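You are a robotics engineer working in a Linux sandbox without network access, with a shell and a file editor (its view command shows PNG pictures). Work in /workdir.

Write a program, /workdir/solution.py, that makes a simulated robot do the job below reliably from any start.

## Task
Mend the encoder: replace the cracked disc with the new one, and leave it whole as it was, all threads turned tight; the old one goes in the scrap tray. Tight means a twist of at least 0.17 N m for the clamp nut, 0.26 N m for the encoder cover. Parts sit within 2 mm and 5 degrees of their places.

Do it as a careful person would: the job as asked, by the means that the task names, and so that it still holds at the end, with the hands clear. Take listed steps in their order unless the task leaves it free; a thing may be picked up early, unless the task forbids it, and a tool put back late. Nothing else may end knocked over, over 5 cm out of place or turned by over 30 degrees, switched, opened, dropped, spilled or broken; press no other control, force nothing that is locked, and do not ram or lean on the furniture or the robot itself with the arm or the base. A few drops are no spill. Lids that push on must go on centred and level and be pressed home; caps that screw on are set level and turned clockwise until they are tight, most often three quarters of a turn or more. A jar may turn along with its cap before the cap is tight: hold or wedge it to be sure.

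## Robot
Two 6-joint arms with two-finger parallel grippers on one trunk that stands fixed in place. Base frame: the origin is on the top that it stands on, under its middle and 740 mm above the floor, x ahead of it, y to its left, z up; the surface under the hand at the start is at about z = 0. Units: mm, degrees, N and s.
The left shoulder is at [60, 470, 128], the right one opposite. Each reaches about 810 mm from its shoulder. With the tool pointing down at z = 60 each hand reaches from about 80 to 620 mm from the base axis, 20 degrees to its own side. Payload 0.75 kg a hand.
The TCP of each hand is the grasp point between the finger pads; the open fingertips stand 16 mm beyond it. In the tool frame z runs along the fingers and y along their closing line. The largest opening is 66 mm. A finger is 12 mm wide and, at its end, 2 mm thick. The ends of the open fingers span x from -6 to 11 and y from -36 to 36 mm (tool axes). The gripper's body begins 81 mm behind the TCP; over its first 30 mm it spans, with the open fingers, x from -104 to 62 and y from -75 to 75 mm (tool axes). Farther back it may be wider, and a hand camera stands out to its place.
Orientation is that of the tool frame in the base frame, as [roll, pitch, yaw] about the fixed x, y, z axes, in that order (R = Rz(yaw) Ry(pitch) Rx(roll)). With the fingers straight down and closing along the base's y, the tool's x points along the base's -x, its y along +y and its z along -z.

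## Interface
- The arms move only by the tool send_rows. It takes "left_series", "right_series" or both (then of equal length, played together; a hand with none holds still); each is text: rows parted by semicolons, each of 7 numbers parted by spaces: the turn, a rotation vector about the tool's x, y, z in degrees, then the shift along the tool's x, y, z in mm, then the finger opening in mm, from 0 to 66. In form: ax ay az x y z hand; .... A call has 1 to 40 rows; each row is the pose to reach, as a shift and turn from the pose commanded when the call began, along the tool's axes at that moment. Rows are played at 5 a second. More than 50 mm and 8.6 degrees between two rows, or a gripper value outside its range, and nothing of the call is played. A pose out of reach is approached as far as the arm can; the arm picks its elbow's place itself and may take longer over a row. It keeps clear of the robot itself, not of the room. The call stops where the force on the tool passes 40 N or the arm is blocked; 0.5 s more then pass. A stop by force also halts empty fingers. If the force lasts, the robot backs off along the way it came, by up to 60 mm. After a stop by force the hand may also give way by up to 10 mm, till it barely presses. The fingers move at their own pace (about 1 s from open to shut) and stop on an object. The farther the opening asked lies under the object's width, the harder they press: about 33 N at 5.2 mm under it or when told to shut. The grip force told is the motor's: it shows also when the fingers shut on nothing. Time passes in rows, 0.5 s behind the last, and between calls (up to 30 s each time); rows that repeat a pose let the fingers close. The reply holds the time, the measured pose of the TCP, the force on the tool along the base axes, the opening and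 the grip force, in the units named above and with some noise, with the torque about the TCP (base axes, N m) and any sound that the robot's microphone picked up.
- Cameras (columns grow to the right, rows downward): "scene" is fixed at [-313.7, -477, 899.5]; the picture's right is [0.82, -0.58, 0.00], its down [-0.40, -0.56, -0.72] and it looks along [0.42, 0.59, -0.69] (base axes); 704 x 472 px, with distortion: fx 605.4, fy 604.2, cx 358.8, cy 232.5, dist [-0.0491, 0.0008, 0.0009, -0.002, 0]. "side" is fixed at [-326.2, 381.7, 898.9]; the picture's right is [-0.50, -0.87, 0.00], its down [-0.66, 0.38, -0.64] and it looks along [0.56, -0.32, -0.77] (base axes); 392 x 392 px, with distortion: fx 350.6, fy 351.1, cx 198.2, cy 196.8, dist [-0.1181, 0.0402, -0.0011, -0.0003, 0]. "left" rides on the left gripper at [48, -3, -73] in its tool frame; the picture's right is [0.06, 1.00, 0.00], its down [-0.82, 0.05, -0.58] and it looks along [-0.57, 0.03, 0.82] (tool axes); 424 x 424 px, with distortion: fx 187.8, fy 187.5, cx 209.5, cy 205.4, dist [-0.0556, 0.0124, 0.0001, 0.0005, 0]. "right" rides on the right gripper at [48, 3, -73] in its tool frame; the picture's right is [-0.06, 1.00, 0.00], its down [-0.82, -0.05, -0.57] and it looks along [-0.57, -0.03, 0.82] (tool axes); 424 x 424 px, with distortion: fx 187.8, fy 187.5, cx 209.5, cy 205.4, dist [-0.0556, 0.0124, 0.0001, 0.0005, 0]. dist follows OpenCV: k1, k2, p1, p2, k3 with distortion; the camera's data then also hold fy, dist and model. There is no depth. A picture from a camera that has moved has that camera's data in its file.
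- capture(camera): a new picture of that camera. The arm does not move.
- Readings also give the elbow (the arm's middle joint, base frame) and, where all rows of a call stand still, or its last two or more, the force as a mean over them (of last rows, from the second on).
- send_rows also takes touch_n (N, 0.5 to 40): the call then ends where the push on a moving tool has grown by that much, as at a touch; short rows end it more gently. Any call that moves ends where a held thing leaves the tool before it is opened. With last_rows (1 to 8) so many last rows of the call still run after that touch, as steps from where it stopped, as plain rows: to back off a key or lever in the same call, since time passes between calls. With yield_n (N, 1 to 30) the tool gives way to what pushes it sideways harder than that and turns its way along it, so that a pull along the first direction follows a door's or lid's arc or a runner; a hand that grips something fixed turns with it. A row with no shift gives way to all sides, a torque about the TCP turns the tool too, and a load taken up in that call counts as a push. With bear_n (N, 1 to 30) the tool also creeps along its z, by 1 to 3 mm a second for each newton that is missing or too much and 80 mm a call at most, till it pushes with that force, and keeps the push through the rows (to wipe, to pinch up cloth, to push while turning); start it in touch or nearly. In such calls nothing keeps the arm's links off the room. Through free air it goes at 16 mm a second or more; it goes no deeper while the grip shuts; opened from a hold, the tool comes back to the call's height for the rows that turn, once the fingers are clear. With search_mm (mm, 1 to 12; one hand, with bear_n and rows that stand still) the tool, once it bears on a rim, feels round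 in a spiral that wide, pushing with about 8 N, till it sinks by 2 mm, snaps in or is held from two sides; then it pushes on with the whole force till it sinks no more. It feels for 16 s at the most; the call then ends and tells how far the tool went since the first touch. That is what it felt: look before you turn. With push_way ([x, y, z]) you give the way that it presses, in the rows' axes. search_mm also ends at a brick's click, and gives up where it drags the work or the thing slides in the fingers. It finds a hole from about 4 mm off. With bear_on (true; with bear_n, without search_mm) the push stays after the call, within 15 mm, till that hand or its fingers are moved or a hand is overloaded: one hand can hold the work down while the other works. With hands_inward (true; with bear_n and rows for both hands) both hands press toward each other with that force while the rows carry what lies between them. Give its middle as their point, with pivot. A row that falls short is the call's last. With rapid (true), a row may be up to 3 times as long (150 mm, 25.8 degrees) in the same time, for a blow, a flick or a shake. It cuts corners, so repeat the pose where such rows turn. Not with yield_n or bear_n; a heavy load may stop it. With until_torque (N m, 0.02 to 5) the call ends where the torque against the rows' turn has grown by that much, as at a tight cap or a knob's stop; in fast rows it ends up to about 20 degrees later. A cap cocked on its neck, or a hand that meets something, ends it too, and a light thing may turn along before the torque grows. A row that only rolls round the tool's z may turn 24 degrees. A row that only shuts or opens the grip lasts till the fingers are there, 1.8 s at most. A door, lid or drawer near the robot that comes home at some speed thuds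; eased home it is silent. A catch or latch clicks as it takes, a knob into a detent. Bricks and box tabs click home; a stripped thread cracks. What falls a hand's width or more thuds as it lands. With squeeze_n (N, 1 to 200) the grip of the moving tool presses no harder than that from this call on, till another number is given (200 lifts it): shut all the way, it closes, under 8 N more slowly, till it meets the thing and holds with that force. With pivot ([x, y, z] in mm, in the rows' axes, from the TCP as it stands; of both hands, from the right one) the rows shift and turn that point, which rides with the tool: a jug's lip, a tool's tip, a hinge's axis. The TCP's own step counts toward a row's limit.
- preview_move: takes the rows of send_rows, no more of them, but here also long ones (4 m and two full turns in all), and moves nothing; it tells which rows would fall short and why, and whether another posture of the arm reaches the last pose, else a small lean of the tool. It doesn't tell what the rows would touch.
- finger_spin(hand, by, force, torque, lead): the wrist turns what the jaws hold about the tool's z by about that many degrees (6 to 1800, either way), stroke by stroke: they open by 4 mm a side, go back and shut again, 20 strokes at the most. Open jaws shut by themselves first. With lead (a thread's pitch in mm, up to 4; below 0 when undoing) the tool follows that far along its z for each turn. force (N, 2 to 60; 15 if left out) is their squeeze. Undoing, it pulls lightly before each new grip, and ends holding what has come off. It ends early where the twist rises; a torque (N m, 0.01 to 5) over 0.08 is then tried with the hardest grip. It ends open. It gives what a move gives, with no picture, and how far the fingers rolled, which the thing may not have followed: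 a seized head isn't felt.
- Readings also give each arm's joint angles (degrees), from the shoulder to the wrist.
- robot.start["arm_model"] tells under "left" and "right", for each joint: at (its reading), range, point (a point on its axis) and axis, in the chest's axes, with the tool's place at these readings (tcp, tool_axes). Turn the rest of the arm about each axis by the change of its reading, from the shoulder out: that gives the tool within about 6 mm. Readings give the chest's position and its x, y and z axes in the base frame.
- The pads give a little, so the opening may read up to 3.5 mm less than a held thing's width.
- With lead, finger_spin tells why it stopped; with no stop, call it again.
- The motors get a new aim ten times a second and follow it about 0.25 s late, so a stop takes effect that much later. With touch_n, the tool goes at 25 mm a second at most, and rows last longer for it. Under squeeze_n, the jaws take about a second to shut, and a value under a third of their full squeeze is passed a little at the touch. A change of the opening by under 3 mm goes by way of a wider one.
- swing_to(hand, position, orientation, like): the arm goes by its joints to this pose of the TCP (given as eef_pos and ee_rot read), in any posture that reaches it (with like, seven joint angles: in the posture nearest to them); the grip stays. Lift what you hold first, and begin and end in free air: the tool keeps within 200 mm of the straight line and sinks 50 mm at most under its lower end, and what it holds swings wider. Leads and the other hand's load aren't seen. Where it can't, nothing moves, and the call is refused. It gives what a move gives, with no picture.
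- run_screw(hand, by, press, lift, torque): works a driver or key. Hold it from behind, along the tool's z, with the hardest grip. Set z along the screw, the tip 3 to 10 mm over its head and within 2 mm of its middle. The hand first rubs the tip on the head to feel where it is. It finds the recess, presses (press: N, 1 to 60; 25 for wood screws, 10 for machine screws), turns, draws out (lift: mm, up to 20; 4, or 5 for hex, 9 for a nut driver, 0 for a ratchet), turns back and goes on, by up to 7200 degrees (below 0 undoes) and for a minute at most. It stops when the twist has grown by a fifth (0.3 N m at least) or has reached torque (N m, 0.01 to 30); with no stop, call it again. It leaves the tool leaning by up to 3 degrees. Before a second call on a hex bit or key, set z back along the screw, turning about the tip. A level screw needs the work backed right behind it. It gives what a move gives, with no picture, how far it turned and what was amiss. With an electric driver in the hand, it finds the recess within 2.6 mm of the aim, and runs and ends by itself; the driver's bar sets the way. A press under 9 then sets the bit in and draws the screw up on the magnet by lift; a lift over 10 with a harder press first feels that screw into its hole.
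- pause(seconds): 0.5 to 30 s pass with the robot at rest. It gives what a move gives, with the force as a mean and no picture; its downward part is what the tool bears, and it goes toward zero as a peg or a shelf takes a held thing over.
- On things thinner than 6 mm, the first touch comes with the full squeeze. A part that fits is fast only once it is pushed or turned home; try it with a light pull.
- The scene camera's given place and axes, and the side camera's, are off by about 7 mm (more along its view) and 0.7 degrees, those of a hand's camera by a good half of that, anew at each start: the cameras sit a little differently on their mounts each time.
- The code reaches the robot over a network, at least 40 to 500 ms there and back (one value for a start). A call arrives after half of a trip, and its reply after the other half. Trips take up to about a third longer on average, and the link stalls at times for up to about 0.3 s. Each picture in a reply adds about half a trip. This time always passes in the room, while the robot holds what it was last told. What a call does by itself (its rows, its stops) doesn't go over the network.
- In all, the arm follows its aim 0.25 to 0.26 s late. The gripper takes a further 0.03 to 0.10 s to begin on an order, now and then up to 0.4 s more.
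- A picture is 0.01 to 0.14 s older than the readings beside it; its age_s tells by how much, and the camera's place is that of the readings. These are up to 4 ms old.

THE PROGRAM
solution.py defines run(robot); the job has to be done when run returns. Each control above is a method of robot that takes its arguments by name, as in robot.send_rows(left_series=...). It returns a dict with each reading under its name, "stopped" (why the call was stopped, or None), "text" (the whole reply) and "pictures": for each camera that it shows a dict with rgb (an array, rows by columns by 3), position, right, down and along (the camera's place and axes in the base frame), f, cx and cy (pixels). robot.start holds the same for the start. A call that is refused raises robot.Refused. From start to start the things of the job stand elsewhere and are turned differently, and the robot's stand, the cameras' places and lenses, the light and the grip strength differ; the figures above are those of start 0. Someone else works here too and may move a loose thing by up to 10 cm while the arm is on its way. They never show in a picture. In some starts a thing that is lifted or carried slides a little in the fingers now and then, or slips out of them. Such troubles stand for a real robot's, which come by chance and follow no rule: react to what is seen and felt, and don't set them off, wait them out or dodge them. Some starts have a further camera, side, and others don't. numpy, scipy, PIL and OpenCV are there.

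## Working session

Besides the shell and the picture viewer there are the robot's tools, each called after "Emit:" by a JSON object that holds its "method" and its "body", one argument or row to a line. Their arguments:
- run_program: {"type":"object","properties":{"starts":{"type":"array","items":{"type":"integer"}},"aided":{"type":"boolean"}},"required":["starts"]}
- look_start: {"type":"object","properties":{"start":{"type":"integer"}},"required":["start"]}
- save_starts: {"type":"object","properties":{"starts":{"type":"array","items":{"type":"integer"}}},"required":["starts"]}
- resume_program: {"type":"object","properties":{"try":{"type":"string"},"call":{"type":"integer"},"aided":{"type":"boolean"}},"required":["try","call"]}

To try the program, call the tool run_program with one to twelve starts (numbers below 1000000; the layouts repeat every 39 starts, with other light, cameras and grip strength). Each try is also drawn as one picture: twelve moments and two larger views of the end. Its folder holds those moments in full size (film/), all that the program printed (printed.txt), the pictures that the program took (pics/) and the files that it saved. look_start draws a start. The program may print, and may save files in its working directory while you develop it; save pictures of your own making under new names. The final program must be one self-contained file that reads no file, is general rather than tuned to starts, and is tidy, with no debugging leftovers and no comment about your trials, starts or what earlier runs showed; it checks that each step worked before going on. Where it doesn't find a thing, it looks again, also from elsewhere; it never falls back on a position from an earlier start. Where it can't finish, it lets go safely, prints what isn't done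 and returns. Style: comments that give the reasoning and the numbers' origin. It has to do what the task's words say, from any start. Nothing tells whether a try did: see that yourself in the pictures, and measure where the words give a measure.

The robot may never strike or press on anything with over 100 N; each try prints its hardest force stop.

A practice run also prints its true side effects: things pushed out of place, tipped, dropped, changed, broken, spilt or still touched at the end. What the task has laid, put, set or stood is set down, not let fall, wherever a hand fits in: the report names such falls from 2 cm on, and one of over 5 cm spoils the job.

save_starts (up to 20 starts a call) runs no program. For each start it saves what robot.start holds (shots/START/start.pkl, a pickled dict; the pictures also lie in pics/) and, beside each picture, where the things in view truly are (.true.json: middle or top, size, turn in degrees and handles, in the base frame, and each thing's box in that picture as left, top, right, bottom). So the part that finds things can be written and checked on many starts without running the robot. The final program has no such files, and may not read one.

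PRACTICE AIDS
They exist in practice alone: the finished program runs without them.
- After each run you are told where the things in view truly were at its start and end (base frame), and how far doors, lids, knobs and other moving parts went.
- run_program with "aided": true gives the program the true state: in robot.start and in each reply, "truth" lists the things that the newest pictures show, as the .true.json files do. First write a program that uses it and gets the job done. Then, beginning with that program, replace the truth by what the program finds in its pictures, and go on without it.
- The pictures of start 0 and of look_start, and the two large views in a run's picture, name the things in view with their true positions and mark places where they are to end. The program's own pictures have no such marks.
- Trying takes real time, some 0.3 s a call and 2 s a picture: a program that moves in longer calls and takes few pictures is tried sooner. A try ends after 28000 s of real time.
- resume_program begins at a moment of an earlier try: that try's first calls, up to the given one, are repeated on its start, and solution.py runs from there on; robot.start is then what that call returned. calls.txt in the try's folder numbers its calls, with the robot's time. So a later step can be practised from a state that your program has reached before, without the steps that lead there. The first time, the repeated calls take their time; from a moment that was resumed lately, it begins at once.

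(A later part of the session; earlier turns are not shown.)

Emit:
{"method": "run_program", "body": {
  "starts": [30,31,32,33,34,35,36,37,38,2,4,5],
  "aided": true
}}

```text
start 30: the program ran to its end; ended at 234 s after 177 calls; force stops 0; side effects: none; picture: runs/029_start30/film.png
truly, at the start (base frame, mm): new disc middle [133.0, 244.0, 8.0], turned -52.0 degrees; encoder cover middle [175.0, 140.0, 82.0], turned -90.0 degrees; encoder scrap top [215.0, -90.0, 4.0], turned -90.0 degrees; leaflet middle [383.0, 230.0, 133.0], turned -91.0 degrees; card tray left back ear middle [234.0, -558.0, 2.0], turned to 0.0 degrees (shut 90.0, open 0.0); disc carrier middle [207.0, 288.0, 11.0], turned -111.0 degrees; card tray left inner wall middle [145.0, -488.0, 2.0], turned to 0.0 degrees (shut 90.0, open 0.0); leaflet middle [474.0, -680.0, 133.0], turned -90.0 degrees; card tray left wall top middle [145.0, -520.0, 2.0], turned to 0.0 degrees (shut 90.0, open 0.0); card tray left outer wall middle [145.0, -552.0, 2.0], turned to 0.0 degrees (shut 90.0, open 0.0); card tray back wall middle [236.0, -680.0, 2.0], turned to 0.0 degrees (shut 90.0, open 0.0); card tray middle [145.0, -680.0, 2.0], turned -90.0 degrees; card tray left front ear middle [56.0, -558.0, 2.0], turned to 0.0 degrees (shut 90.0, open 0.0); blue impeller middle [50.0, -320.0, 23.0], turned -79.0 degrees; red impeller middle [320.0, -770.0, 23.0], turned -90.0 degrees
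truly, at the end (base frame, mm): new disc middle [133.0, 244.0, 8.0], turned -52.0 degrees; encoder cover middle [175.0, 140.0, 82.0], turned -90.0 degrees; encoder scrap top [215.0, -90.0, 4.0], turned -90.0 degrees; disc carrier middle [207.0, 288.0, 11.0], turned -111.0 degrees; leaflet middle [383.0, 230.0, 133.0], turned -91.0 degrees; card tray left back ear middle [234.0, -558.0, 2.0], turned to 0.0 degrees (shut 90.0, open 0.0); card tray left inner wall middle [145.0, -488.0, 2.0], turned to 0.0 degrees (shut 90.0, open 0.0); leaflet middle [474.0, -680.0, 133.0], turned -90.0 degrees; card tray left wall top middle [145.0, -520.0, 2.0], turned to 0.0 degrees (shut 90.0, open 0.0); card tray left outer wall middle [145.0, -552.0, 2.0], turned to 0.0 degrees (shut 90.0, open 0.0); card tray back wall middle [236.0, -680.0, 2.0], turned to 0.0 degrees (shut 90.0, open 0.0); card tray middle [145.0, -680.0, 2.0], turned -90.0 degrees; card tray left front ear middle [56.0, -558.0, 2.0], turned to 0.0 degrees (shut 90.0, open 0.0); blue impeller middle [50.0, -320.0, 23.0], turned -79.0 degrees; red impeller middle [320.0, -770.0, 23.0], turned -90.0 degrees
truly, parts that move: card tray left back ear turns from 90 (shut) to 0 (open) degrees: 0 at the start, 0 to 0 on the way, 0 at the end; card tray left inner wall turns from 90 (shut) to 0 (open) degrees: 0 at the start, 0 to 0 on the way, 0 at the end; card tray left wall top turns from 90 (shut) to 0 (open) degrees: 0 at the start, 0 to 0 on the way, 0 at the end; card tray left outer wall turns from 90 (shut) to 0 (open) degrees: 0 at the start, 0 to 0 on the way, 0 at the end; card tray back wall turns from 90 (shut) to 0 (open) degrees: 0 at the start, 0 to 0 on the way, 0 at the end; card tray left front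 ear turns from 90 (shut) to 0 (open) degrees: 0 at the start, 0 to 0 on the way, 0 at the end
Mishap: the hand camera doesn't show the fingers.
Mishap: the hand camera doesn't show the fingers.
Mishap: the hand camera doesn't show the fingers.
Mishap: the hand camera doesn't show the fingers.
Mishap: the hand camera doesn't show the fingers.
Mishap: the hand camera doesn't show the fingers.
Mishap: the hand camera doesn't show the fingers.
Mishap: the hand camera doesn't show the fingers.
Not done: find the things, take off the cover, take off the clamp nut, scrap the old disc, fit the new disc, screw on the clamp nut, screw on the cover.
calls 177 pics 64 time 234.3 cpu 16

start 31: the program ran to its end; ended at 624 s after 400 calls; force stops 0; side effects: none; picture: runs/029_start31/film.png
truly, at the start (base frame, mm): new disc middle [217.0, 50.0, 12.0], turned 61.0 degrees; encoder cover middle [175.0, 140.0, 82.0], turned -90.0 degrees; encoder scrap top [215.0, -90.0, 4.0], turned -90.0 degrees; leaflet middle [416.0, 21.0, 133.0], turned -96.0 degrees; scrap tray middle [215.0, -90.0, 12.0], turned -90.0 degrees; disc carrier middle [145.0, 340.0, 11.0], turned -90.0 degrees
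truly, at the end (base frame, mm): new disc middle [175.0, 140.0, 76.0], turned 79.0 degrees; encoder cover middle [175.0, 140.0, 82.0], turned 29.0 degrees; cracked disc middle [215.0, -75.0, 12.0], turned -92.0 degrees; encoder scrap top [215.0, -90.0, 4.0], turned -90.0 degrees; disc carrier middle [145.0, 340.0, 11.0], turned -90.0 degrees; card tray left inner wall middle [145.0, -488.0, 2.0], turned to 0.0 degrees (shut 90.0, open 0.0); card tray left wall top middle [145.0, -520.0, 2.0], turned to 0.0 degrees (shut 90.0, open 0.0); blue impeller middle [50.0, -320.0, 23.0], turned -79.0 degrees; card tray left back ear middle [234.0, -558.0, 2.0], turned to 0.0 degrees (shut 90.0, open 0.0); card tray left outer wall middle [145.0, -552.0, 2.0], turned to 0.0 degrees (shut 90.0, open 0.0); card tray left front ear middle [56.0, -558.0, 2.0], turned to 0.0 degrees (shut 90.0, open 0.0); scrap tray middle [215.0, -90.0, 12.0], turned -90.0 degrees; card tray back wall middle [236.0, -680.0, 2.0], turned to 0.0 degrees (shut 90.0, open 0.0); card tray middle [145.0, -680.0, 2.0], turned -90.0 degrees; leaflet middle [474.0, -680.0, 133.0], turned -90.0 degrees; leaflet middle [416.0, 21.0, 133.0], turned -96.0 degrees
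truly, parts that move: card tray left inner wall turns from 90 (shut) to 0 (open) degrees: 0 at the start, 0 to 0 on the way, 0 at the end; card tray left wall top turns from 90 (shut) to 0 (open) degrees: 0 at the start, 0 to 0 on the way, 0 at the end; card tray left back ear turns from 90 (shut) to 0 (open) degrees: 0 at the start, 0 to 0 on the way, 0 at the end; card tray left outer wall turns from 90 (shut) to 0 (open) degrees: 0 at the start, 0 to 0 on the way, 0 at the end; card tray back wall turns from 90 (shut) to 0 (open) degrees: 0 at the start, 0 to 0 on the way, 0 at the end; card tray left front ear turns from 90 (shut) to 0 (open) degrees: 0 at the start, 0 to 0 on the way, 0 at the end
The clamp nut is turned to 0.26 N m.
The cover is turned to 0.42 N m.
Done.
calls 400 pics 79 time 624.2 cpu 20

start 32: the program ran to its end; ended at 1105 s after 523 calls; force stops 0; side effects: none; picture: runs/029_start32/film.png
truly, at the start (base frame, mm): new disc middle [117.0, 305.0, 8.0], turned 166.0 degrees; encoder cover middle [125.0, 140.0, 82.0], turned -90.0 degrees; encoder scrap top [165.0, -90.0, 4.0], turned -90.0 degrees; leaflet middle [393.0, 152.0, 133.0], turned -93.0 degrees; disc carrier middle [180.0, 341.0, 11.0], turned -118.0 degrees; leaflet middle [424.0, -680.0, 133.0], turned -90.0 degrees; card tray left back ear middle [184.0, -558.0, 2.0], turned to 0.0 degrees (shut 90.0, open 0.0); card tray left outer wall middle [95.0, -552.0, 2.0], turned to 0.0 degrees (shut 90.0, open 0.0); card tray back wall middle [186.0, -680.0, 2.0], turned to 0.0 degrees (shut 90.0, open 0.0); red impeller middle [270.0, -770.0, 23.0], turned -90.0 degrees; card tray middle [95.0, -680.0, 2.0], turned -90.0 degrees; card tray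 left front ear middle [6.0, -558.0, 2.0], turned to 0.0 degrees (shut 90.0, open 0.0)
truly, at the end (base frame, mm): new disc middle [58.0, 370.0, 8.0], turned 168.0 degrees; clamp nut middle [247.0, 108.0, 10.0], turned 16.0 degrees; encoder cover middle [11.0, 240.0, 28.0], turned -141.0 degrees; cracked disc middle [165.0, -76.0, 12.0], turned -90.0 degrees; encoder scrap top [165.0, -90.0, 4.0], turned -90.0 degrees; disc carrier middle [180.0, 341.0, 11.0], turned -118.0 degrees; leaflet middle [424.0, -680.0, 133.0], turned -90.0 degrees; leaflet middle [393.0, 152.0, 133.0], turned -93.0 degrees; card tray left back ear middle [184.0, -558.0, 2.0], turned to 0.0 degrees (shut 90.0, open 0.0); card tray left outer wall middle [95.0, -552.0, 2.0], turned to 0.0 degrees (shut 90.0, open 0.0); card tray back wall middle [186.0, -680.0, 2.0], turned to 0.0 degrees (shut 90.0, open 0.0); red impeller middle [270.0, -770.0, 23.0], turned -90.0 degrees; card tray middle [95.0, -680.0, 2.0], turned -90.0 degrees; card tray left front ear middle [6.0, -558.0, 2.0], turned to 0.0 degrees (shut 90.0, open 0.0)
truly, parts that move: card tray left back ear turns from 90 (shut) to 0 (open) degrees: 0 at the start, 0 to 0 on the way, 0 at the end; card tray left outer wall turns from 90 (shut) to 0 (open) degrees: 0 at the start, 0 to 0 on the way, 0 at the end; card tray back wall turns from 90 (shut) to 0 (open) degrees: 0 at the start, 0 to 0 on the way, 0 at the end; card tray left front ear turns from 90 (shut) to 0 (open) degrees: 0 at the start, 0 to 0 on the way, 0 at the end
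Mishap: the new disc is no longer where it was.
Mishap: the hand can't get at the new disc.
Mishap: the new disc is not to be seen.
Mishap: the new disc is not to be seen.
Mishap: the new disc is not to be seen.
Mishap: the new disc is not to be seen.
Mishap: the new disc is not to be seen.
Mishap: the new disc is not to be seen.
Not done: fit the new disc, screw on the clamp nut, screw on the cover.
calls 523 pics 189 time 1105.0 cpu 71

start 33: the program ran to its end; ended at 625 s after 371 calls; force stops 0; side effects: none; picture: runs/029_start33/film.png
truly, at the start (base frame, mm): new disc middle [157.0, 57.0, 13.0], turned 55.0 degrees; encoder cover middle [175.0, 140.0, 82.0], turned -90.0 degrees; encoder scrap top [215.0, -90.0, 4.0], turned -90.0 degrees; leaflet middle [456.0, 186.0, 133.0], turned -93.0 degrees; scrap tray middle [215.0, -90.0, 12.0], turned -90.0 degrees; disc carrier middle [145.0, 340.0, 11.0], turned -90.0 degrees; blue impeller middle [50.0, -320.0, 23.0], turned -79.0 degrees
truly, at the end (base frame, mm): new disc middle [175.0, 140.0, 76.0], turned 69.0 degrees; encoder cover middle [175.0, 140.0, 82.0], turned 14.0 degrees; cracked disc middle [215.0, -79.0, 12.0], turned -92.0 degrees; encoder scrap top [215.0, -90.0, 4.0], turned -90.0 degrees; disc carrier middle [145.0, 340.0, 11.0], turned -90.0 degrees; card tray left inner wall middle [145.0, -488.0, 2.0], turned to 0.0 degrees (shut 90.0, open 0.0); card tray left wall top middle [145.0, -520.0, 2.0], turned to 0.0 degrees (shut 90.0, open 0.0); blue impeller middle [50.0, -320.0, 23.0], turned -79.0 degrees; card tray left back ear middle [234.0, -558.0, 2.0], turned to 0.0 degrees (shut 90.0, open 0.0); card tray left outer wall middle [145.0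, -552.0, 2.0], turned to 0.0 degrees (shut 90.0, open 0.0); leaflet middle [456.0, 186.0, 133.0], turned -93.0 degrees; card tray left front ear middle [56.0, -558.0, 2.0], turned to 0.0 degrees (shut 90.0, open 0.0); scrap tray middle [215.0, -90.0, 12.0], turned -90.0 degrees; card tray back wall middle [236.0, -680.0, 2.0], turned to 0.0 degrees (shut 90.0, open 0.0); card tray middle [145.0, -680.0, 2.0], turned -90.0 degrees; leaflet middle [474.0, -680.0, 133.0], turned -90.0 degrees
truly, parts that move: card tray left inner wall turns from 90 (shut) to 0 (open) degrees: 0 at the start, 0 to 0 on the way, 0 at the end; card tray left back ear turns from 90 (shut) to 0 (open) degrees: 0 at the start, 0 to 0 on the way, 0 at the end; card tray left outer wall turns from 90 (shut) to 0 (open) degrees: 0 at the start, 0 to 0 on the way, 0 at the end; card tray back wall turns from 90 (shut) to 0 (open) degrees: 0 at the start, 0 to 0 on the way, 0 at the end; card tray left wall top turns from 90 (shut) to 0 (open) degrees: 0 at the start, 0 to 0 on the way, 0 at the end; card tray left front ear turns from 90 (shut) to 0 (open) degrees: 0 at the start, 0 to 0 on the way, 0 at the end
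The clamp nut is turned to 0.28 N m.
The cover is turned to 0.41 N m.
Done.
calls 371 pics 78 time 625.0 cpu 19

start 34: the program ran to its end; ended at 632 s after 425 calls; force stops 0; side effects: none; picture: runs/029_start34/film.png
truly, at the start (base frame, mm): new disc middle [181.0, 391.0, 8.0], turned -8.0 degrees; encoder cover middle [125.0, 140.0, 82.0], turned -90.0 degrees; encoder scrap top [165.0, -90.0, 4.0], turned -90.0 degrees; leaflet middle [424.0, -680.0, 133.0], turned -90.0 degrees; card tray left back ear middle [184.0, -558.0, 2.0], turned to 0.0 degrees (shut 90.0, open 0.0); leaflet middle [390.0, 184.0, 133.0], turned -81.0 degrees; card tray left outer wall middle [95.0, -552.0, 2.0], turned to 0.0 degrees (shut 90.0, open 0.0); card tray back wall middle [186.0, -680.0, 2.0], turned to 0.0 degrees (shut 90.0, open 0.0); disc carrier middle [95.0, 340.0, 11.0], turned -90.0 degrees; red impeller middle [270.0, -770.0, 23.0], turned -90.0 degrees; card tray middle [95.0, -680.0, 2.0], turned -90.0 degrees; card tray left front ear middle [6.0, -558.0, 2.0], turned to 0.0 degrees (shut 90.0, open 0.0)
truly, at the end (base frame, mm): encoder cover middle [125.0, 140.0, 82.0], turned 34.0 degrees; cracked disc middle [163.0, -77.0, 12.0], turned -89.0 degrees; encoder scrap top [165.0, -90.0, 4.0], turned -90.0 degrees; disc carrier middle [95.0, 340.0, 11.0], turned -90.0 degrees; leaflet middle [390.0, 184.0, 133.0], turned -81.0 degrees; leaflet middle [424.0, -680.0, 133.0], turned -90.0 degrees; card tray left back ear middle [184.0, -558.0, 2.0], turned to 0.0 degrees (shut 90.0, open 0.0); card tray left outer wall middle [95.0, -552.0, 2.0], turned to 0.0 degrees (shut 90.0, open 0.0); card tray back wall middle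 [186.0, -680.0, 2.0], turned to 0.0 degrees (shut 90.0, open 0.0); red impeller middle [270.0, -770.0, 23.0], turned -90.0 degrees; card tray middle [95.0, -680.0, 2.0], turned -90.0 degrees; card tray left front ear middle [6.0, -558.0, 2.0], turned to 0.0 degrees (shut 90.0, open 0.0)
truly, parts that move: card tray left back ear turns from 90 (shut) to 0 (open) degrees: 0 at the start, 0 to 0 on the way, 0 at the end; card tray left outer wall turns from 90 (shut) to 0 (open) degrees: 0 at the start, 0 to 0 on the way, 0 at the end; card tray back wall turns from 90 (shut) to 0 (open) degrees: 0 at the start, 0 to 0 on the way, 0 at the end; card tray left front ear turns from 90 (shut) to 0 (open) degrees: 0 at the start, 0 to 0 on the way, 0 at the end
Mishap: the new disc is no longer where it was.
The clamp nut is turned to 0.27 N m.
The cover is turned to 0.42 N m.
Done.
calls 425 pics 84 time 632.5 cpu 22

start 35: the program ran to its end; ended at 614 s after 380 calls; force stops 0; side effects: none; picture: runs/029_start35/film.png
truly, at the start (base frame, mm): new disc middle [260.0, 88.0, 13.0], turned 140.0 degrees; encoder cover middle [175.0, 140.0, 82.0], turned -90.0 degrees; encoder scrap top [215.0, -90.0, 4.0], turned -90.0 degrees; leaflet middle [443.0, 226.0, 133.0], turned -88.0 degrees; disc carrier middle [145.0, 340.0, 11.0], turned -90.0 degrees; card tray left back ear middle [234.0, -558.0, 2.0], turned to 0.0 degrees (shut 90.0, open 0.0); card tray left inner wall middle [145.0, -488.0, 2.0], turned to 0.0 degrees (shut 90.0, open 0.0); leaflet middle [474.0, -680.0, 133.0], turned -90.0 degrees; card tray left wall top middle [145.0, -520.0, 2.0], turned to 0.0 degrees (shut 90.0, open 0.0); card tray left outer wall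 middle [145.0, -552.0, 2.0], turned to 0.0 degrees (shut 90.0, open 0.0); card tray back wall middle [236.0, -680.0, 2.0], turned to 0.0 degrees (shut 90.0, open 0.0); card tray middle [145.0, -680.0, 2.0], turned -90.0 degrees; blue impeller middle [50.0, -320.0, 23.0], turned -79.0 degrees; red impeller middle [320.0, -770.0, 23.0], turned -90.0 degrees; scrap tray middle [215.0, -90.0, 12.0], turned -90.0 degrees
truly, at the end (base frame, mm): new disc middle [175.0, 140.0, 76.0], turned 71.0 degrees; encoder cover middle [175.0, 140.0, 82.0], turned 23.0 degrees; cracked disc middle [216.0, -78.0, 12.0], turned -87.0 degrees; encoder scrap top [215.0, -90.0, 4.0], turned -90.0 degrees; disc carrier middle [145.0, 340.0, 11.0], turned -90.0 degrees; card tray left back ear middle [234.0, -558.0, 2.0], turned to 0.0 degrees (shut 90.0, open 0.0); leaflet middle [443.0, 226.0, 133.0], turned -88.0 degrees; card tray left inner wall middle [145.0, -488.0, 2.0], turned to 0.0 degrees (shut 90.0, open 0.0); leaflet middle [474.0, -680.0, 133.0], turned -90.0 degrees; card tray left wall top middle [145.0, -520.0, 2.0], turned to 0.0 degrees (shut 90.0, open 0.0); card tray left outer wall middle [145.0, -552.0, 2.0], turned to 0.0 degrees (shut 90.0, open 0.0); card tray back wall middle [236.0, -680.0, 2.0], turned to 0.0 degrees (shut 90.0, open 0.0); card tray middle [145.0, -680.0, 2.0], turned -90.0 degrees; blue impeller middle [50.0, -320.0, 23.0], turned -79.0 degrees; red impeller middle [320.0, -770.0, 23.0], turned -90.0 degrees
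truly, parts that move: card tray left back ear turns from 90 (shut) to 0 (open) degrees: 0 at the start, 0 to 0 on the way, 0 at the end; card tray left inner wall turns from 90 (shut) to 0 (open) degrees: 0 at the start, 0 to 0 on the way, 0 at the end; card tray left wall top turns from 90 (shut) to 0 (open) degrees: 0 at the start, 0 to 0 on the way, 0 at the end; card tray left outer wall turns from 90 (shut) to 0 (open) degrees: 0 at the start, 0 to 0 on the way, 0 at the end; card tray back wall turns from 90 (shut) to 0 (open) degrees: 0 at the start, 0 to 0 on the way, 0 at the end
The clamp nut is turned to 0.27 N m.
The cover is turned to 0.51 N m.
Done.
calls 380 pics 78 time 614.3 cpu 19

start 36: the program ran to its end; ended at 613 s after 379 calls; force stops 0; side effects: none; picture: runs/029_start36/film.png
truly, at the start (base frame, mm): new disc middle [70.0, 215.0, 8.0], turned 147.0 degrees; encoder cover middle [175.0, 140.0, 82.0], turned -90.0 degrees; encoder scrap top [215.0, -90.0, 4.0], turned -90.0 degrees; leaflet middle [383.0, 89.0, 133.0], turned -90.0 degrees; card tray left back ear middle [234.0, -558.0, 2.0], turned to 0.0 degrees (shut 90.0, open 0.0); disc carrier middle [145.0, 340.0, 11.0], turned -90.0 degrees; card tray left inner wall middle [145.0, -488.0, 2.0], turned to 0.0 degrees (shut 90.0, open 0.0); leaflet middle [474.0, -680.0, 133.0], turned -90.0 degrees; card tray left wall top middle [145.0, -520.0, 2.0], turned to 0.0 degrees (shut 90.0, open 0.0); card tray left outer wall middle [145.0, -552.0, 2.0], turned to 0.0 degrees (shut 90.0, open 0.0); card tray back wall middle [236.0, -680.0, 2.0], turned to 0.0 degrees (shut 90.0, open 0.0); card tray middle [145.0, -680.0, 2.0], turned -90.0 degrees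; blue impeller middle [50.0, -320.0, 23.0], turned -79.0 degrees; red impeller middle [320.0, -770.0, 23.0], turned -90.0 degrees
truly, at the end (base frame, mm): new disc middle [175.0, 140.0, 76.0], turned 163.0 degrees; encoder cover middle [175.0, 140.0, 82.0], turned 33.0 degrees; cracked disc middle [214.0, -73.0, 12.0], turned -92.0 degrees; encoder scrap top [215.0, -90.0, 4.0], turned -90.0 degrees; disc carrier middle [145.0, 340.0, 11.0], turned -90.0 degrees; card tray left back ear middle [234.0, -558.0, 2.0], turned to 0.0 degrees (shut 90.0, open 0.0); card tray left inner wall middle [145.0, -488.0, 2.0], turned to 0.0 degrees (shut 90.0, open 0.0); leaflet middle [474.0, -680.0, 133.0], turned -90.0 degrees; card tray left wall top middle [145.0, -520.0, 2.0], turned to 0.0 degrees (shut 90.0, open 0.0); card tray left outer wall middle [145.0, -552.0, 2.0], turned to 0.0 degrees (shut 90.0, open 0.0); leaflet middle [383.0, 89.0, 133.0], turned -90.0 degrees; card tray back wall middle [236.0, -680.0, 2.0], turned to 0.0 degrees (shut 90.0, open 0.0); card tray middle [145.0, -680.0, 2.0], turned -90.0 degrees; blue impeller middle [50.0, -320.0, 23.0], turned -79.0 degrees; red impeller middle [320.0, -770.0, 23.0], turned -90.0 degrees
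truly, parts that move: card tray left back ear turns from 90 (shut) to 0 (open) degrees: 0 at the start, 0 to 0 on the way, 0 at the end; card tray left inner wall turns from 90 (shut) to 0 (open) degrees: 0 at the start, 0 to 0 on the way, 0 at the end; card tray left wall top turns from 90 (shut) to 0 (open) degrees: 0 at the start, 0 to 0 on the way, 0 at the end; card tray left outer wall turns from 90 (shut) to 0 (open) degrees: 0 at the start, 0 to 0 on the way, 0 at the end; card tray back wall turns from 90 (shut) to 0 (open) degrees: 0 at the start, 0 to 0 on the way, 0 at the end
The clamp nut is turned to 0.26 N m.
The cover is turned to 0.55 N m.
Done.
calls 379 pics 78 time 612.9 cpu 19

start 37: the program ran to its end; ended at 678 s after 413 calls; force stops 0; side effects: none; picture: runs/029_start37/film.png
truly, at the start (base frame, mm): new disc middle [231.0, 348.0, 8.0], turned 4.0 degrees; encoder cover middle [175.0, 140.0, 82.0], turned -90.0 degrees; encoder scrap top [215.0, -90.0, 4.0], turned -90.0 degrees; card tray left back ear middle [234.0, -558.0, 2.0], turned to 0.0 degrees (shut 90.0, open 0.0); card tray left inner wall middle [145.0, -488.0, 2.0], turned to 0.0 degrees (shut 90.0, open 0.0); card tray left wall top middle [145.0, -520.0, 2.0], turned to 0.0 degrees (shut 90.0, open 0.0); leaflet middle [474.0, -680.0, 133.0], turned -90.0 degrees; card tray left outer wall middle [145.0, -552.0, 2.0], turned to 0.0 degrees (shut 90.0, open 0.0); card tray back wall middle [236.0, -680.0, 2.0], turned to 0.0 degrees (shut 90.0, open 0.0); disc carrier middle [145.0, 340.0, 11.0], turned -90.0 degrees; card tray left front ear middle [56.0, -558.0, 2.0], turned to 0.0 degrees (shut 90.0, open 0.0); card tray middle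 [145.0, -680.0, 2.0], turned -90.0 degrees; blue impeller middle [50.0, -320.0, 23.0], turned -79.0 degrees; red impeller middle [320.0, -770.0, 23.0], turned -90.0 degrees; blue plug middle [80.0, 708.0, 7.0], turned 1.0 degrees
truly, at the end (base frame, mm): new disc middle [175.0, 140.0, 76.0], turned -33.0 degrees; encoder cover middle [175.0, 140.0, 82.0], turned 24.0 degrees; cracked disc middle [214.0, -74.0, 12.0], turned -95.0 degrees; encoder scrap top [215.0, -90.0, 4.0], turned -90.0 degrees; disc carrier middle [145.0, 340.0, 11.0], turned -90.0 degrees; card tray left back ear middle [234.0, -558.0, 2.0], turned to 0.0 degrees (shut 90.0, open 0.0); card tray left inner wall middle [145.0, -488.0, 2.0], turned to 0.0 degrees (shut 90.0, open 0.0); card tray left wall top middle [145.0, -520.0, 2.0], turned to 0.0 degrees (shut 90.0, open 0.0); leaflet middle [474.0, -680.0, 133.0], turned -90.0 degrees; card tray left outer wall middle [145.0, -552.0, 2.0], turned to 0.0 degrees (shut 90.0, open 0.0); card tray back wall middle [236.0, -680.0, 2.0], turned to 0.0 degrees (shut 90.0, open 0.0); card tray left front ear middle [56.0, -558.0, 2.0], turned to 0.0 degrees (shut 90.0, open 0.0); card tray middle [145.0, -680.0, 2.0], turned -90.0 degrees; blue impeller middle [50.0, -320.0, 23.0], turned -79.0 degrees; red impeller middle [320.0, -770.0, 23.0], turned -90.0 degrees; leaflet middle [449.0, 65.0, 133.0], turned -99.0 degrees
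truly, parts that move: card tray left back ear turns from 90 (shut) to 0 (open) degrees: 0 at the start, 0 to 0 on the way, 0 at the end; card tray left inner wall turns from 90 (shut) to 0 (open) degrees: 0 at the start, 0 to 0 on the way, 0 at the end; card tray left wall top turns from 90 (shut) to 0 (open) degrees: 0 at the start, 0 to 0 on the way, 0 at the end; card tray left outer wall turns from 90 (shut) to 0 (open) degrees: 0 at the start, 0 to 0 on the way, 0 at the end; card tray back wall turns from 90 (shut) to 0 (open) degrees: 0 at the start, 0 to 0 on the way, 0 at the end; card tray left front ear turns from 90 (shut) to 0 (open) degrees: 0 at the start, 0 to 0 on the way, 0 at the end
The clamp nut is turned to 0.27 N m.
The cover is turned to 0.45 N m.
Done.
calls 413 pics 86 time 677.6 cpu 23

start 38: the program ran to its end; ended at 760 s after 410 calls; force stops 0; side effects: none; picture: runs/029_start38/film.png
truly, at the start (base frame, mm): new disc middle [206.0, 369.0, 13.0], turned 88.0 degrees; encoder cover middle [175.0, 140.0, 82.0], turned -90.0 degrees; encoder scrap top [215.0, -90.0, 4.0], turned -90.0 degrees; leaflet middle [411.0, 263.0, 133.0], turned -101.0 degrees; card tray left back ear middle [234.0, -558.0, 2.0], turned to 0.0 degrees (shut 90.0, open 0.0); card tray left inner wall middle [145.0, -488.0, 2.0], turned to 0.0 degrees (shut 90.0, open 0.0); leaflet middle [474.0, -680.0, 133.0], turned -90.0 degrees; card tray left wall top middle [145.0, -520.0, 2.0], turned to 0.0 degrees (shut 90.0, open 0.0); card tray left outer wall middle [145.0, -552.0, 2.0], turned to 0.0 degrees (shut 90.0, open 0.0); disc carrier middle [199.0, 308.0, 11.0], turned -84.0 degrees; card tray back wall middle [236.0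, -680.0, 2.0], turned to 0.0 degrees (shut 90.0, open 0.0); card tray left front ear middle [56.0, -558.0, 2.0], turned to 0.0 degrees (shut 90.0, open 0.0); card tray middle [145.0, -680.0, 2.0], turned -90.0 degrees; blue impeller middle [50.0, -320.0, 23.0], turned -79.0 degrees; red impeller middle [320.0, -770.0, 23.0], turned -90.0 degrees
truly, at the end (base frame, mm): new disc middle [175.0, 140.0, 76.0], turned 101.0 degrees; encoder cover middle [175.0, 140.0, 82.0], turned 22.0 degrees; cracked disc middle [213.0, -74.0, 12.0], turned -90.0 degrees; encoder scrap top [215.0, -90.0, 4.0], turned -90.0 degrees; disc carrier middle [199.0, 308.0, 11.0], turned -84.0 degrees; leaflet middle [411.0, 263.0, 133.0], turned -101.0 degrees; card tray left back ear middle [234.0, -558.0, 2.0], turned to 0.0 degrees (shut 90.0, open 0.0); card tray left inner wall middle [145.0, -488.0, 2.0], turned to 0.0 degrees (shut 90.0, open 0.0); leaflet middle [474.0, -680.0, 133.0], turned -90.0 degrees; card tray left wall top middle [145.0, -520.0, 2.0], turned to 0.0 degrees (shut 90.0, open 0.0); card tray left outer wall middle [145.0, -552.0, 2.0], turned to 0.0 degrees (shut 90.0, open 0.0); card tray back wall middle [236.0, -680.0, 2.0], turned to 0.0 degrees (shut 90.0, open 0.0); card tray left front ear middle [56.0, -558.0, 2.0], turned to 0.0 degrees (shut 90.0, open 0.0); card tray middle [145.0, -680.0, 2.0], turned -90.0 degrees; blue impeller middle [50.0, -320.0, 23.0], turned -79.0 degrees; red impeller middle [320.0, -770.0, 23.0], turned -90.0 degrees
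truly, parts that move: card tray left back ear turns from 90 (shut) to 0 (open) degrees: 0 at the start, 0 to 0 on the way, 0 at the end; card tray left inner wall turns from 90 (shut) to 0 (open) degrees: 0 at the start, 0 to 0 on the way, 0 at the end; card tray left wall top turns from 90 (shut) to 0 (open) degrees: 0 at the start, 0 to 0 on the way, 0 at the end; card tray left outer wall turns from 90 (shut) to 0 (open) degrees: 0 at the start, 0 to 0 on the way, 0 at the end; card tray back wall turns from 90 (shut) to 0 (open) degrees: 0 at the start, 0 to 0 on the way, 0 at the end; card tray left front ear turns from 90 (shut) to 0 (open) degrees: 0 at the start, 0 to 0 on the way, 0 at the end
Mishap: the clamp nut is no longer where it was.
The clamp nut is turned to 0.26 N m.
The cover is turned to 0.51 N m.
Done.
calls 410 pics 91 time 759.8 cpu 27

start 2: the program ran to its end; ended at 659 s after 399 calls; force stops 0; side effects: none; picture: runs/029_start2/film.png
truly, at the start (base frame, mm): new disc middle [273.0, 198.0, 8.0], turned -74.0 degrees; encoder cover middle [175.0, 140.0, 82.0], turned -90.0 degrees; encoder scrap top [215.0, -90.0, 4.0], turned -90.0 degrees; card tray left back ear middle [234.0, -558.0, 2.0], turned to 0.0 degrees (shut 90.0, open 0.0); card tray left inner wall middle [145.0, -488.0, 2.0], turned to 0.0 degrees (shut 90.0, open 0.0); card tray left wall top middle [145.0, -520.0, 2.0], turned to 0.0 degrees (shut 90.0, open 0.0); leaflet middle [474.0, -680.0, 133.0], turned -90.0 degrees; card tray left outer wall middle [145.0, -552.0, 2.0], turned to 0.0 degrees (shut 90.0, open 0.0); disc carrier middle [145.0, 340.0, 11.0], turned -90.0 degrees; card tray back wall middle [236.0, -680.0,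 2.0], turned to 0.0 degrees (shut 90.0, open 0.0); leaflet middle [438.0, 61.0, 133.0], turned -86.0 degrees; card tray middle [145.0, -680.0, 2.0], turned -90.0 degrees; blue impeller middle [50.0, -320.0, 23.0], turned -79.0 degrees; red impeller middle [320.0, -770.0, 23.0], turned -90.0 degrees
truly, at the end (base frame, mm): new disc middle [175.0, 140.0, 76.0], turned -94.0 degrees; encoder cover middle [175.0, 140.0, 82.0], turned 24.0 degrees; cracked disc middle [216.0, -77.0, 12.0], turned -92.0 degrees; encoder scrap top [215.0, -90.0, 4.0], turned -90.0 degrees; disc carrier middle [145.0, 340.0, 11.0], turned -90.0 degrees; card tray left back ear middle [234.0, -558.0, 2.0], turned to 0.0 degrees (shut 90.0, open 0.0); card tray left inner wall middle [145.0, -488.0, 2.0], turned to 0.0 degrees (shut 90.0, open 0.0); card tray left wall top middle [145.0, -520.0, 2.0], turned to 0.0 degrees (shut 90.0, open 0.0); leaflet middle [474.0, -680.0, 133.0], turned -90.0 degrees; card tray left outer wall middle [145.0, -552.0, 2.0], turned to 0.0 degrees (shut 90.0, open 0.0); card tray back wall middle [236.0, -680.0, 2.0], turned to 0.0 degrees (shut 90.0, open 0.0); card tray middle [145.0, -680.0, 2.0], turned -90.0 degrees; blue impeller middle [50.0, -320.0, 23.0], turned -79.0 degrees; leaflet middle [438.0, 61.0, 133.0], turned -86.0 degrees; red impeller middle [320.0, -770.0, 23.0], turned -90.0 degrees
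truly, parts that move: card tray left back ear turns from 90 (shut) to 0 (open) degrees: 0 at the start, 0 to 0 on the way, 0 at the end; card tray left inner wall turns from 90 (shut) to 0 (open) degrees: 0 at the start, 0 to 0 on the way, 0 at the end; card tray left wall top turns from 90 (shut) to 0 (open) degrees: 0 at the start, 0 to 0 on the way, 0 at the end; card tray left outer wall turns from 90 (shut) to 0 (open) degrees: 0 at the start, 0 to 0 on the way, 0 at the end; card tray back wall turns from 90 (shut) to 0 (open) degrees: 0 at the start, 0 to 0 on the way, 0 at the end
The clamp nut is turned to 0.26 N m.
The cover is turned to 0.50 N m.
Done.
calls 399 pics 82 time 659.1 cpu 21

start 4: the program ran to its end; ended at 741 s after 425 calls; force stops 0; side effects: none; picture: runs/029_start4/film.png
truly, at the start (base frame, mm): new disc middle [189.0, 416.0, 8.0], turned -88.0 degrees; encoder cover middle [175.0, 140.0, 82.0], turned -90.0 degrees; encoder scrap top [215.0, -90.0, 4.0], turned -90.0 degrees; card tray left back ear middle [234.0, -558.0, 2.0], turned to 0.0 degrees (shut 90.0, open 0.0); card tray left inner wall middle [145.0, -488.0, 2.0], turned to 0.0 degrees (shut 90.0, open 0.0); disc carrier middle [145.0, 340.0, 11.0], turned -90.0 degrees; leaflet middle [474.0, -680.0, 133.0], turned -90.0 degrees; card tray left wall top middle [145.0, -520.0, 2.0], turned to 0.0 degrees (shut 90.0, open 0.0); card tray left outer wall middle [145.0, -552.0, 2.0], turned to 0.0 degrees (shut 90.0, open 0.0); card tray back wall middle [236.0, -680.0, 2.0], turned to 0.0 degrees (shut 90.0, open 0.0); card tray middle [145.0, -680.0, 2.0], turned -90.0 degrees; leaflet middle [431.0, 12.0, 133.0], turned -102.0 degrees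; blue impeller middle [50.0, -320.0, 23.0], turned -79.0 degrees; red impeller middle [320.0, -770.0, 23.0], turned -90.0 degrees
truly, at the end (base frame, mm): new disc middle [175.0, 140.0, 76.0], turned -154.0 degrees; encoder cover middle [175.0, 140.0, 82.0], turned 29.0 degrees; cracked disc middle [214.0, -76.0, 12.0], turned -89.0 degrees; encoder scrap top [215.0, -91.0, 4.0], turned -90.0 degrees; disc carrier middle [145.0, 340.0, 11.0], turned -90.0 degrees; card tray left back ear middle [234.0, -558.0, 2.0], turned to 0.0 degrees (shut 90.0, open 0.0); card tray left inner wall middle [145.0, -488.0, 2.0], turned to 0.0 degrees (shut 90.0, open 0.0); leaflet middle [474.0, -680.0, 133.0], turned -90.0 degrees; card tray left wall top middle [145.0, -520.0, 2.0], turned to 0.0 degrees (shut 90.0, open 0.0); card tray left outer wall middle [145.0, -552.0, 2.0], turned to 0.0 degrees (shut 90.0, open 0.0); card tray back wall middle [236.0, -680.0, 2.0], turned to 0.0 degrees (shut 90.0, open 0.0); card tray middle [145.0, -680.0, 2.0], turned -90.0 degrees; blue impeller middle [50.0, -320.0, 23.0], turned -79.0 degrees; red impeller middle [320.0, -770.0, 23.0], turned -90.0 degrees
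truly, parts that move: card tray left back ear turns from 90 (shut) to 0 (open) degrees: 0 at the start, 0 to 0 on the way, 0 at the end; card tray left inner wall turns from 90 (shut) to 0 (open) degrees: 0 at the start, 0 to 0 on the way, 0 at the end; card tray left wall top turns from 90 (shut) to 0 (open) degrees: 0 at the start, 0 to 0 on the way, 0 at the end; card tray left outer wall turns from 90 (shut) to 0 (open) degrees: 0 at the start, 0 to 0 on the way, 0 at the end; card tray back wall turns from 90 (shut) to 0 (open) degrees: 0 at the start, 0 to 0 on the way, 0 at the end
Mishap: the new disc has slid in the fingers.
The clamp nut is turned to 0.29 N m.
Mishap: the cover has slid in the fingers.
The cover is turned to 0.45 N m.
Done.
calls 425 pics 89 time 741.3 cpu 22

start 5: the program ran to its end; ended at 703 s after 440 calls; force stops 0; side effects: none; picture: runs/029_start5/film.png
truly, at the start (base frame, mm): new disc middle [115.0, 226.0, 15.0], turned 73.0 degrees; encoder cover middle [175.0, 140.0, 82.0], turned -90.0 degrees; encoder scrap top [215.0, -90.0, 4.0], turned -90.0 degrees; leaflet middle [382.0, 221.0, 133.0], turned -83.0 degrees; card tray left back ear middle [234.0, -558.0, 2.0], turned to 0.0 degrees (shut 90.0, open 0.0); card tray left inner wall middle [145.0, -488.0, 2.0], turned to 0.0 degrees (shut 90.0, open 0.0); leaflet middle [474.0, -680.0, 133.0], turned -90.0 degrees; card tray left wall top middle [145.0, -520.0, 2.0], turned to 0.0 degrees (shut 90.0, open 0.0); card tray left outer wall middle [145.0, -552.0, 2.0], turned to 0.0 degrees (shut 90.0, open 0.0); card tray back wall middle [236.0, -680.0, 2.0], turned to 0.0 degrees (shut 90.0, open 0.0); card tray middle [145.0, -680.0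, 2.0], turned -90.0 degrees; blue impeller middle [50.0, -320.0, 23.0], turned -79.0 degrees; disc carrier middle [56.0, 242.0, 11.0], turned -111.0 degrees; red impeller middle [320.0, -770.0, 23.0], turned -90.0 degrees
truly, at the end (base frame, mm): new disc middle [175.0, 140.0, 76.0], turned 89.0 degrees; encoder cover middle [175.0, 140.0, 82.0], turned 9.0 degrees; cracked disc middle [214.0, -77.0, 12.0], turned -93.0 degrees; encoder scrap top [215.0, -90.0, 4.0], turned -90.0 degrees; leaflet middle [382.0, 221.0, 133.0], turned -83.0 degrees; disc carrier middle [56.0, 242.0, 11.0], turned -110.0 degrees; card tray left back ear middle [234.0, -558.0, 2.0], turned to 0.0 degrees (shut 90.0, open 0.0); card tray left inner wall middle [145.0, -488.0, 2.0], turned to 0.0 degrees (shut 90.0, open 0.0); leaflet middle [474.0, -680.0, 133.0], turned -90.0 degrees; card tray left wall top middle [145.0, -520.0, 2.0], turned to 0.0 degrees (shut 90.0, open 0.0); card tray left outer wall middle [145.0, -552.0, 2.0], turned to 0.0 degrees (shut 90.0, open 0.0); card tray back wall middle [236.0, -680.0, 2.0], turned to 0.0 degrees (shut 90.0, open 0.0); card tray middle [145.0, -680.0, 2.0], turned -90.0 degrees; blue impeller middle [50.0, -320.0, 23.0], turned -79.0 degrees; red impeller middle [320.0, -770.0, 23.0], turned -90.0 degrees
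truly, parts that move: card tray left back ear turns from 90 (shut) to 0 (open) degrees: 0 at the start, 0 to 0 on the way, 0 at the end; card tray left inner wall turns from 90 (shut) to 0 (open) degrees: 0 at the start, 0 to 0 on the way, 0 at the end; card tray left wall top turns from 90 (shut) to 0 (open) degrees: 0 at the start, 0 to 0 on the way, 0 at the end; card tray left outer wall turns from 90 (shut) to 0 (open) degrees: 0 at the start, 0 to 0 on the way, 0 at the end; card tray back wall turns from 90 (shut) to 0 (open) degrees: 0 at the start, 0 to 0 on the way, 0 at the end
The clamp nut is turned to 0.26 N m.
The cover is turned to 0.44 N m.
Done.
calls 440 pics 86 time 702.5 cpu 23
```

```bash
cd /workdir && grep "fit p" runs/029_start30/log.txt | head -8 | cut -c1-170; grep -h "find_mount" runs/02[5-9]*/log.txt | grep -o "m=[0-9.]*" | sort | uniq -c | tr '\n' ' '; python dev/show.py 029_start30 1 2 3 -z 1.25
```

```text
   fit p1 find_mount FING m=0.69 at [-8.25 -3.73  0.11] d [-8.25 -3.73  0.11] rot [ 0.27 -0.08 -0.11] tilt 0.3
   fit p2 find_mount FING m=0.69 at [-8.63 -4.52  4.41] d [-8.63 -4.52  4.41] rot [ 0.25 -0.07 -0.09] tilt 0.3
   fit p3 find_mount FING m=0.60 at [-8.43 -0.46  0.27] d [-8.43 -0.46  0.27] rot [ 0.25 -0.1  -0.1 ] tilt 0.3
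   fit p4 find_mount FING m=0.58 at [-8.7   0.34  4.75] d [-8.7   0.34  4.75] rot [ 0.14  0.05 -0.02] tilt 0.2
   fit p5 find_mount FING m=0.70 at [-8.1  -3.78  3.11] d [-8.1  -3.78  3.11] rot [ 0.27 -0.12 -0.13] tilt 0.3
   fit p6 find_mount FING m=0.59 at [-8.66 -4.55  4.37] d [-8.66 -4.55  4.37] rot [ 0.27 -0.14 -0.12] tilt 0.3
   fit p7 find_mount FING m=0.70 at [-8.27 -3.74  0.11] d [-8.27 -3.74  0.11] rot [ 0.27 -0.13 -0.11] tilt 0.3
   fit p8 find_mount FING m=0.65 at [-8.65 -4.55  4.4 ] d [-8.65 -4.55  4.4 ] rot [ 0.25 -0.1  -0.12] tilt 0.3
      3 m=0.57       2 m=0.58       3 m=0.59       5 m=0.60       4 m=0.61       2 m=0.62       5 m=0.63       2 m=0.64       4 m=0.65       2 m=0.66       1 m=0.67       6 m=0.68      11 m=0.69      14 m=0.70       1 m=0.75       2 m=0.80       3 m=0.82       2 m=0.84       5 m=0.85       1 m=0.86       3 m=0.88       1 m=0.89       2 m=0.90       6 m=0.91       6 m=0.92       3 m=0.93       6 m=0.94      18 m=0.95       4 m=0.96       7 m=0.97       7 m=0.98       1 m=0.99 
```

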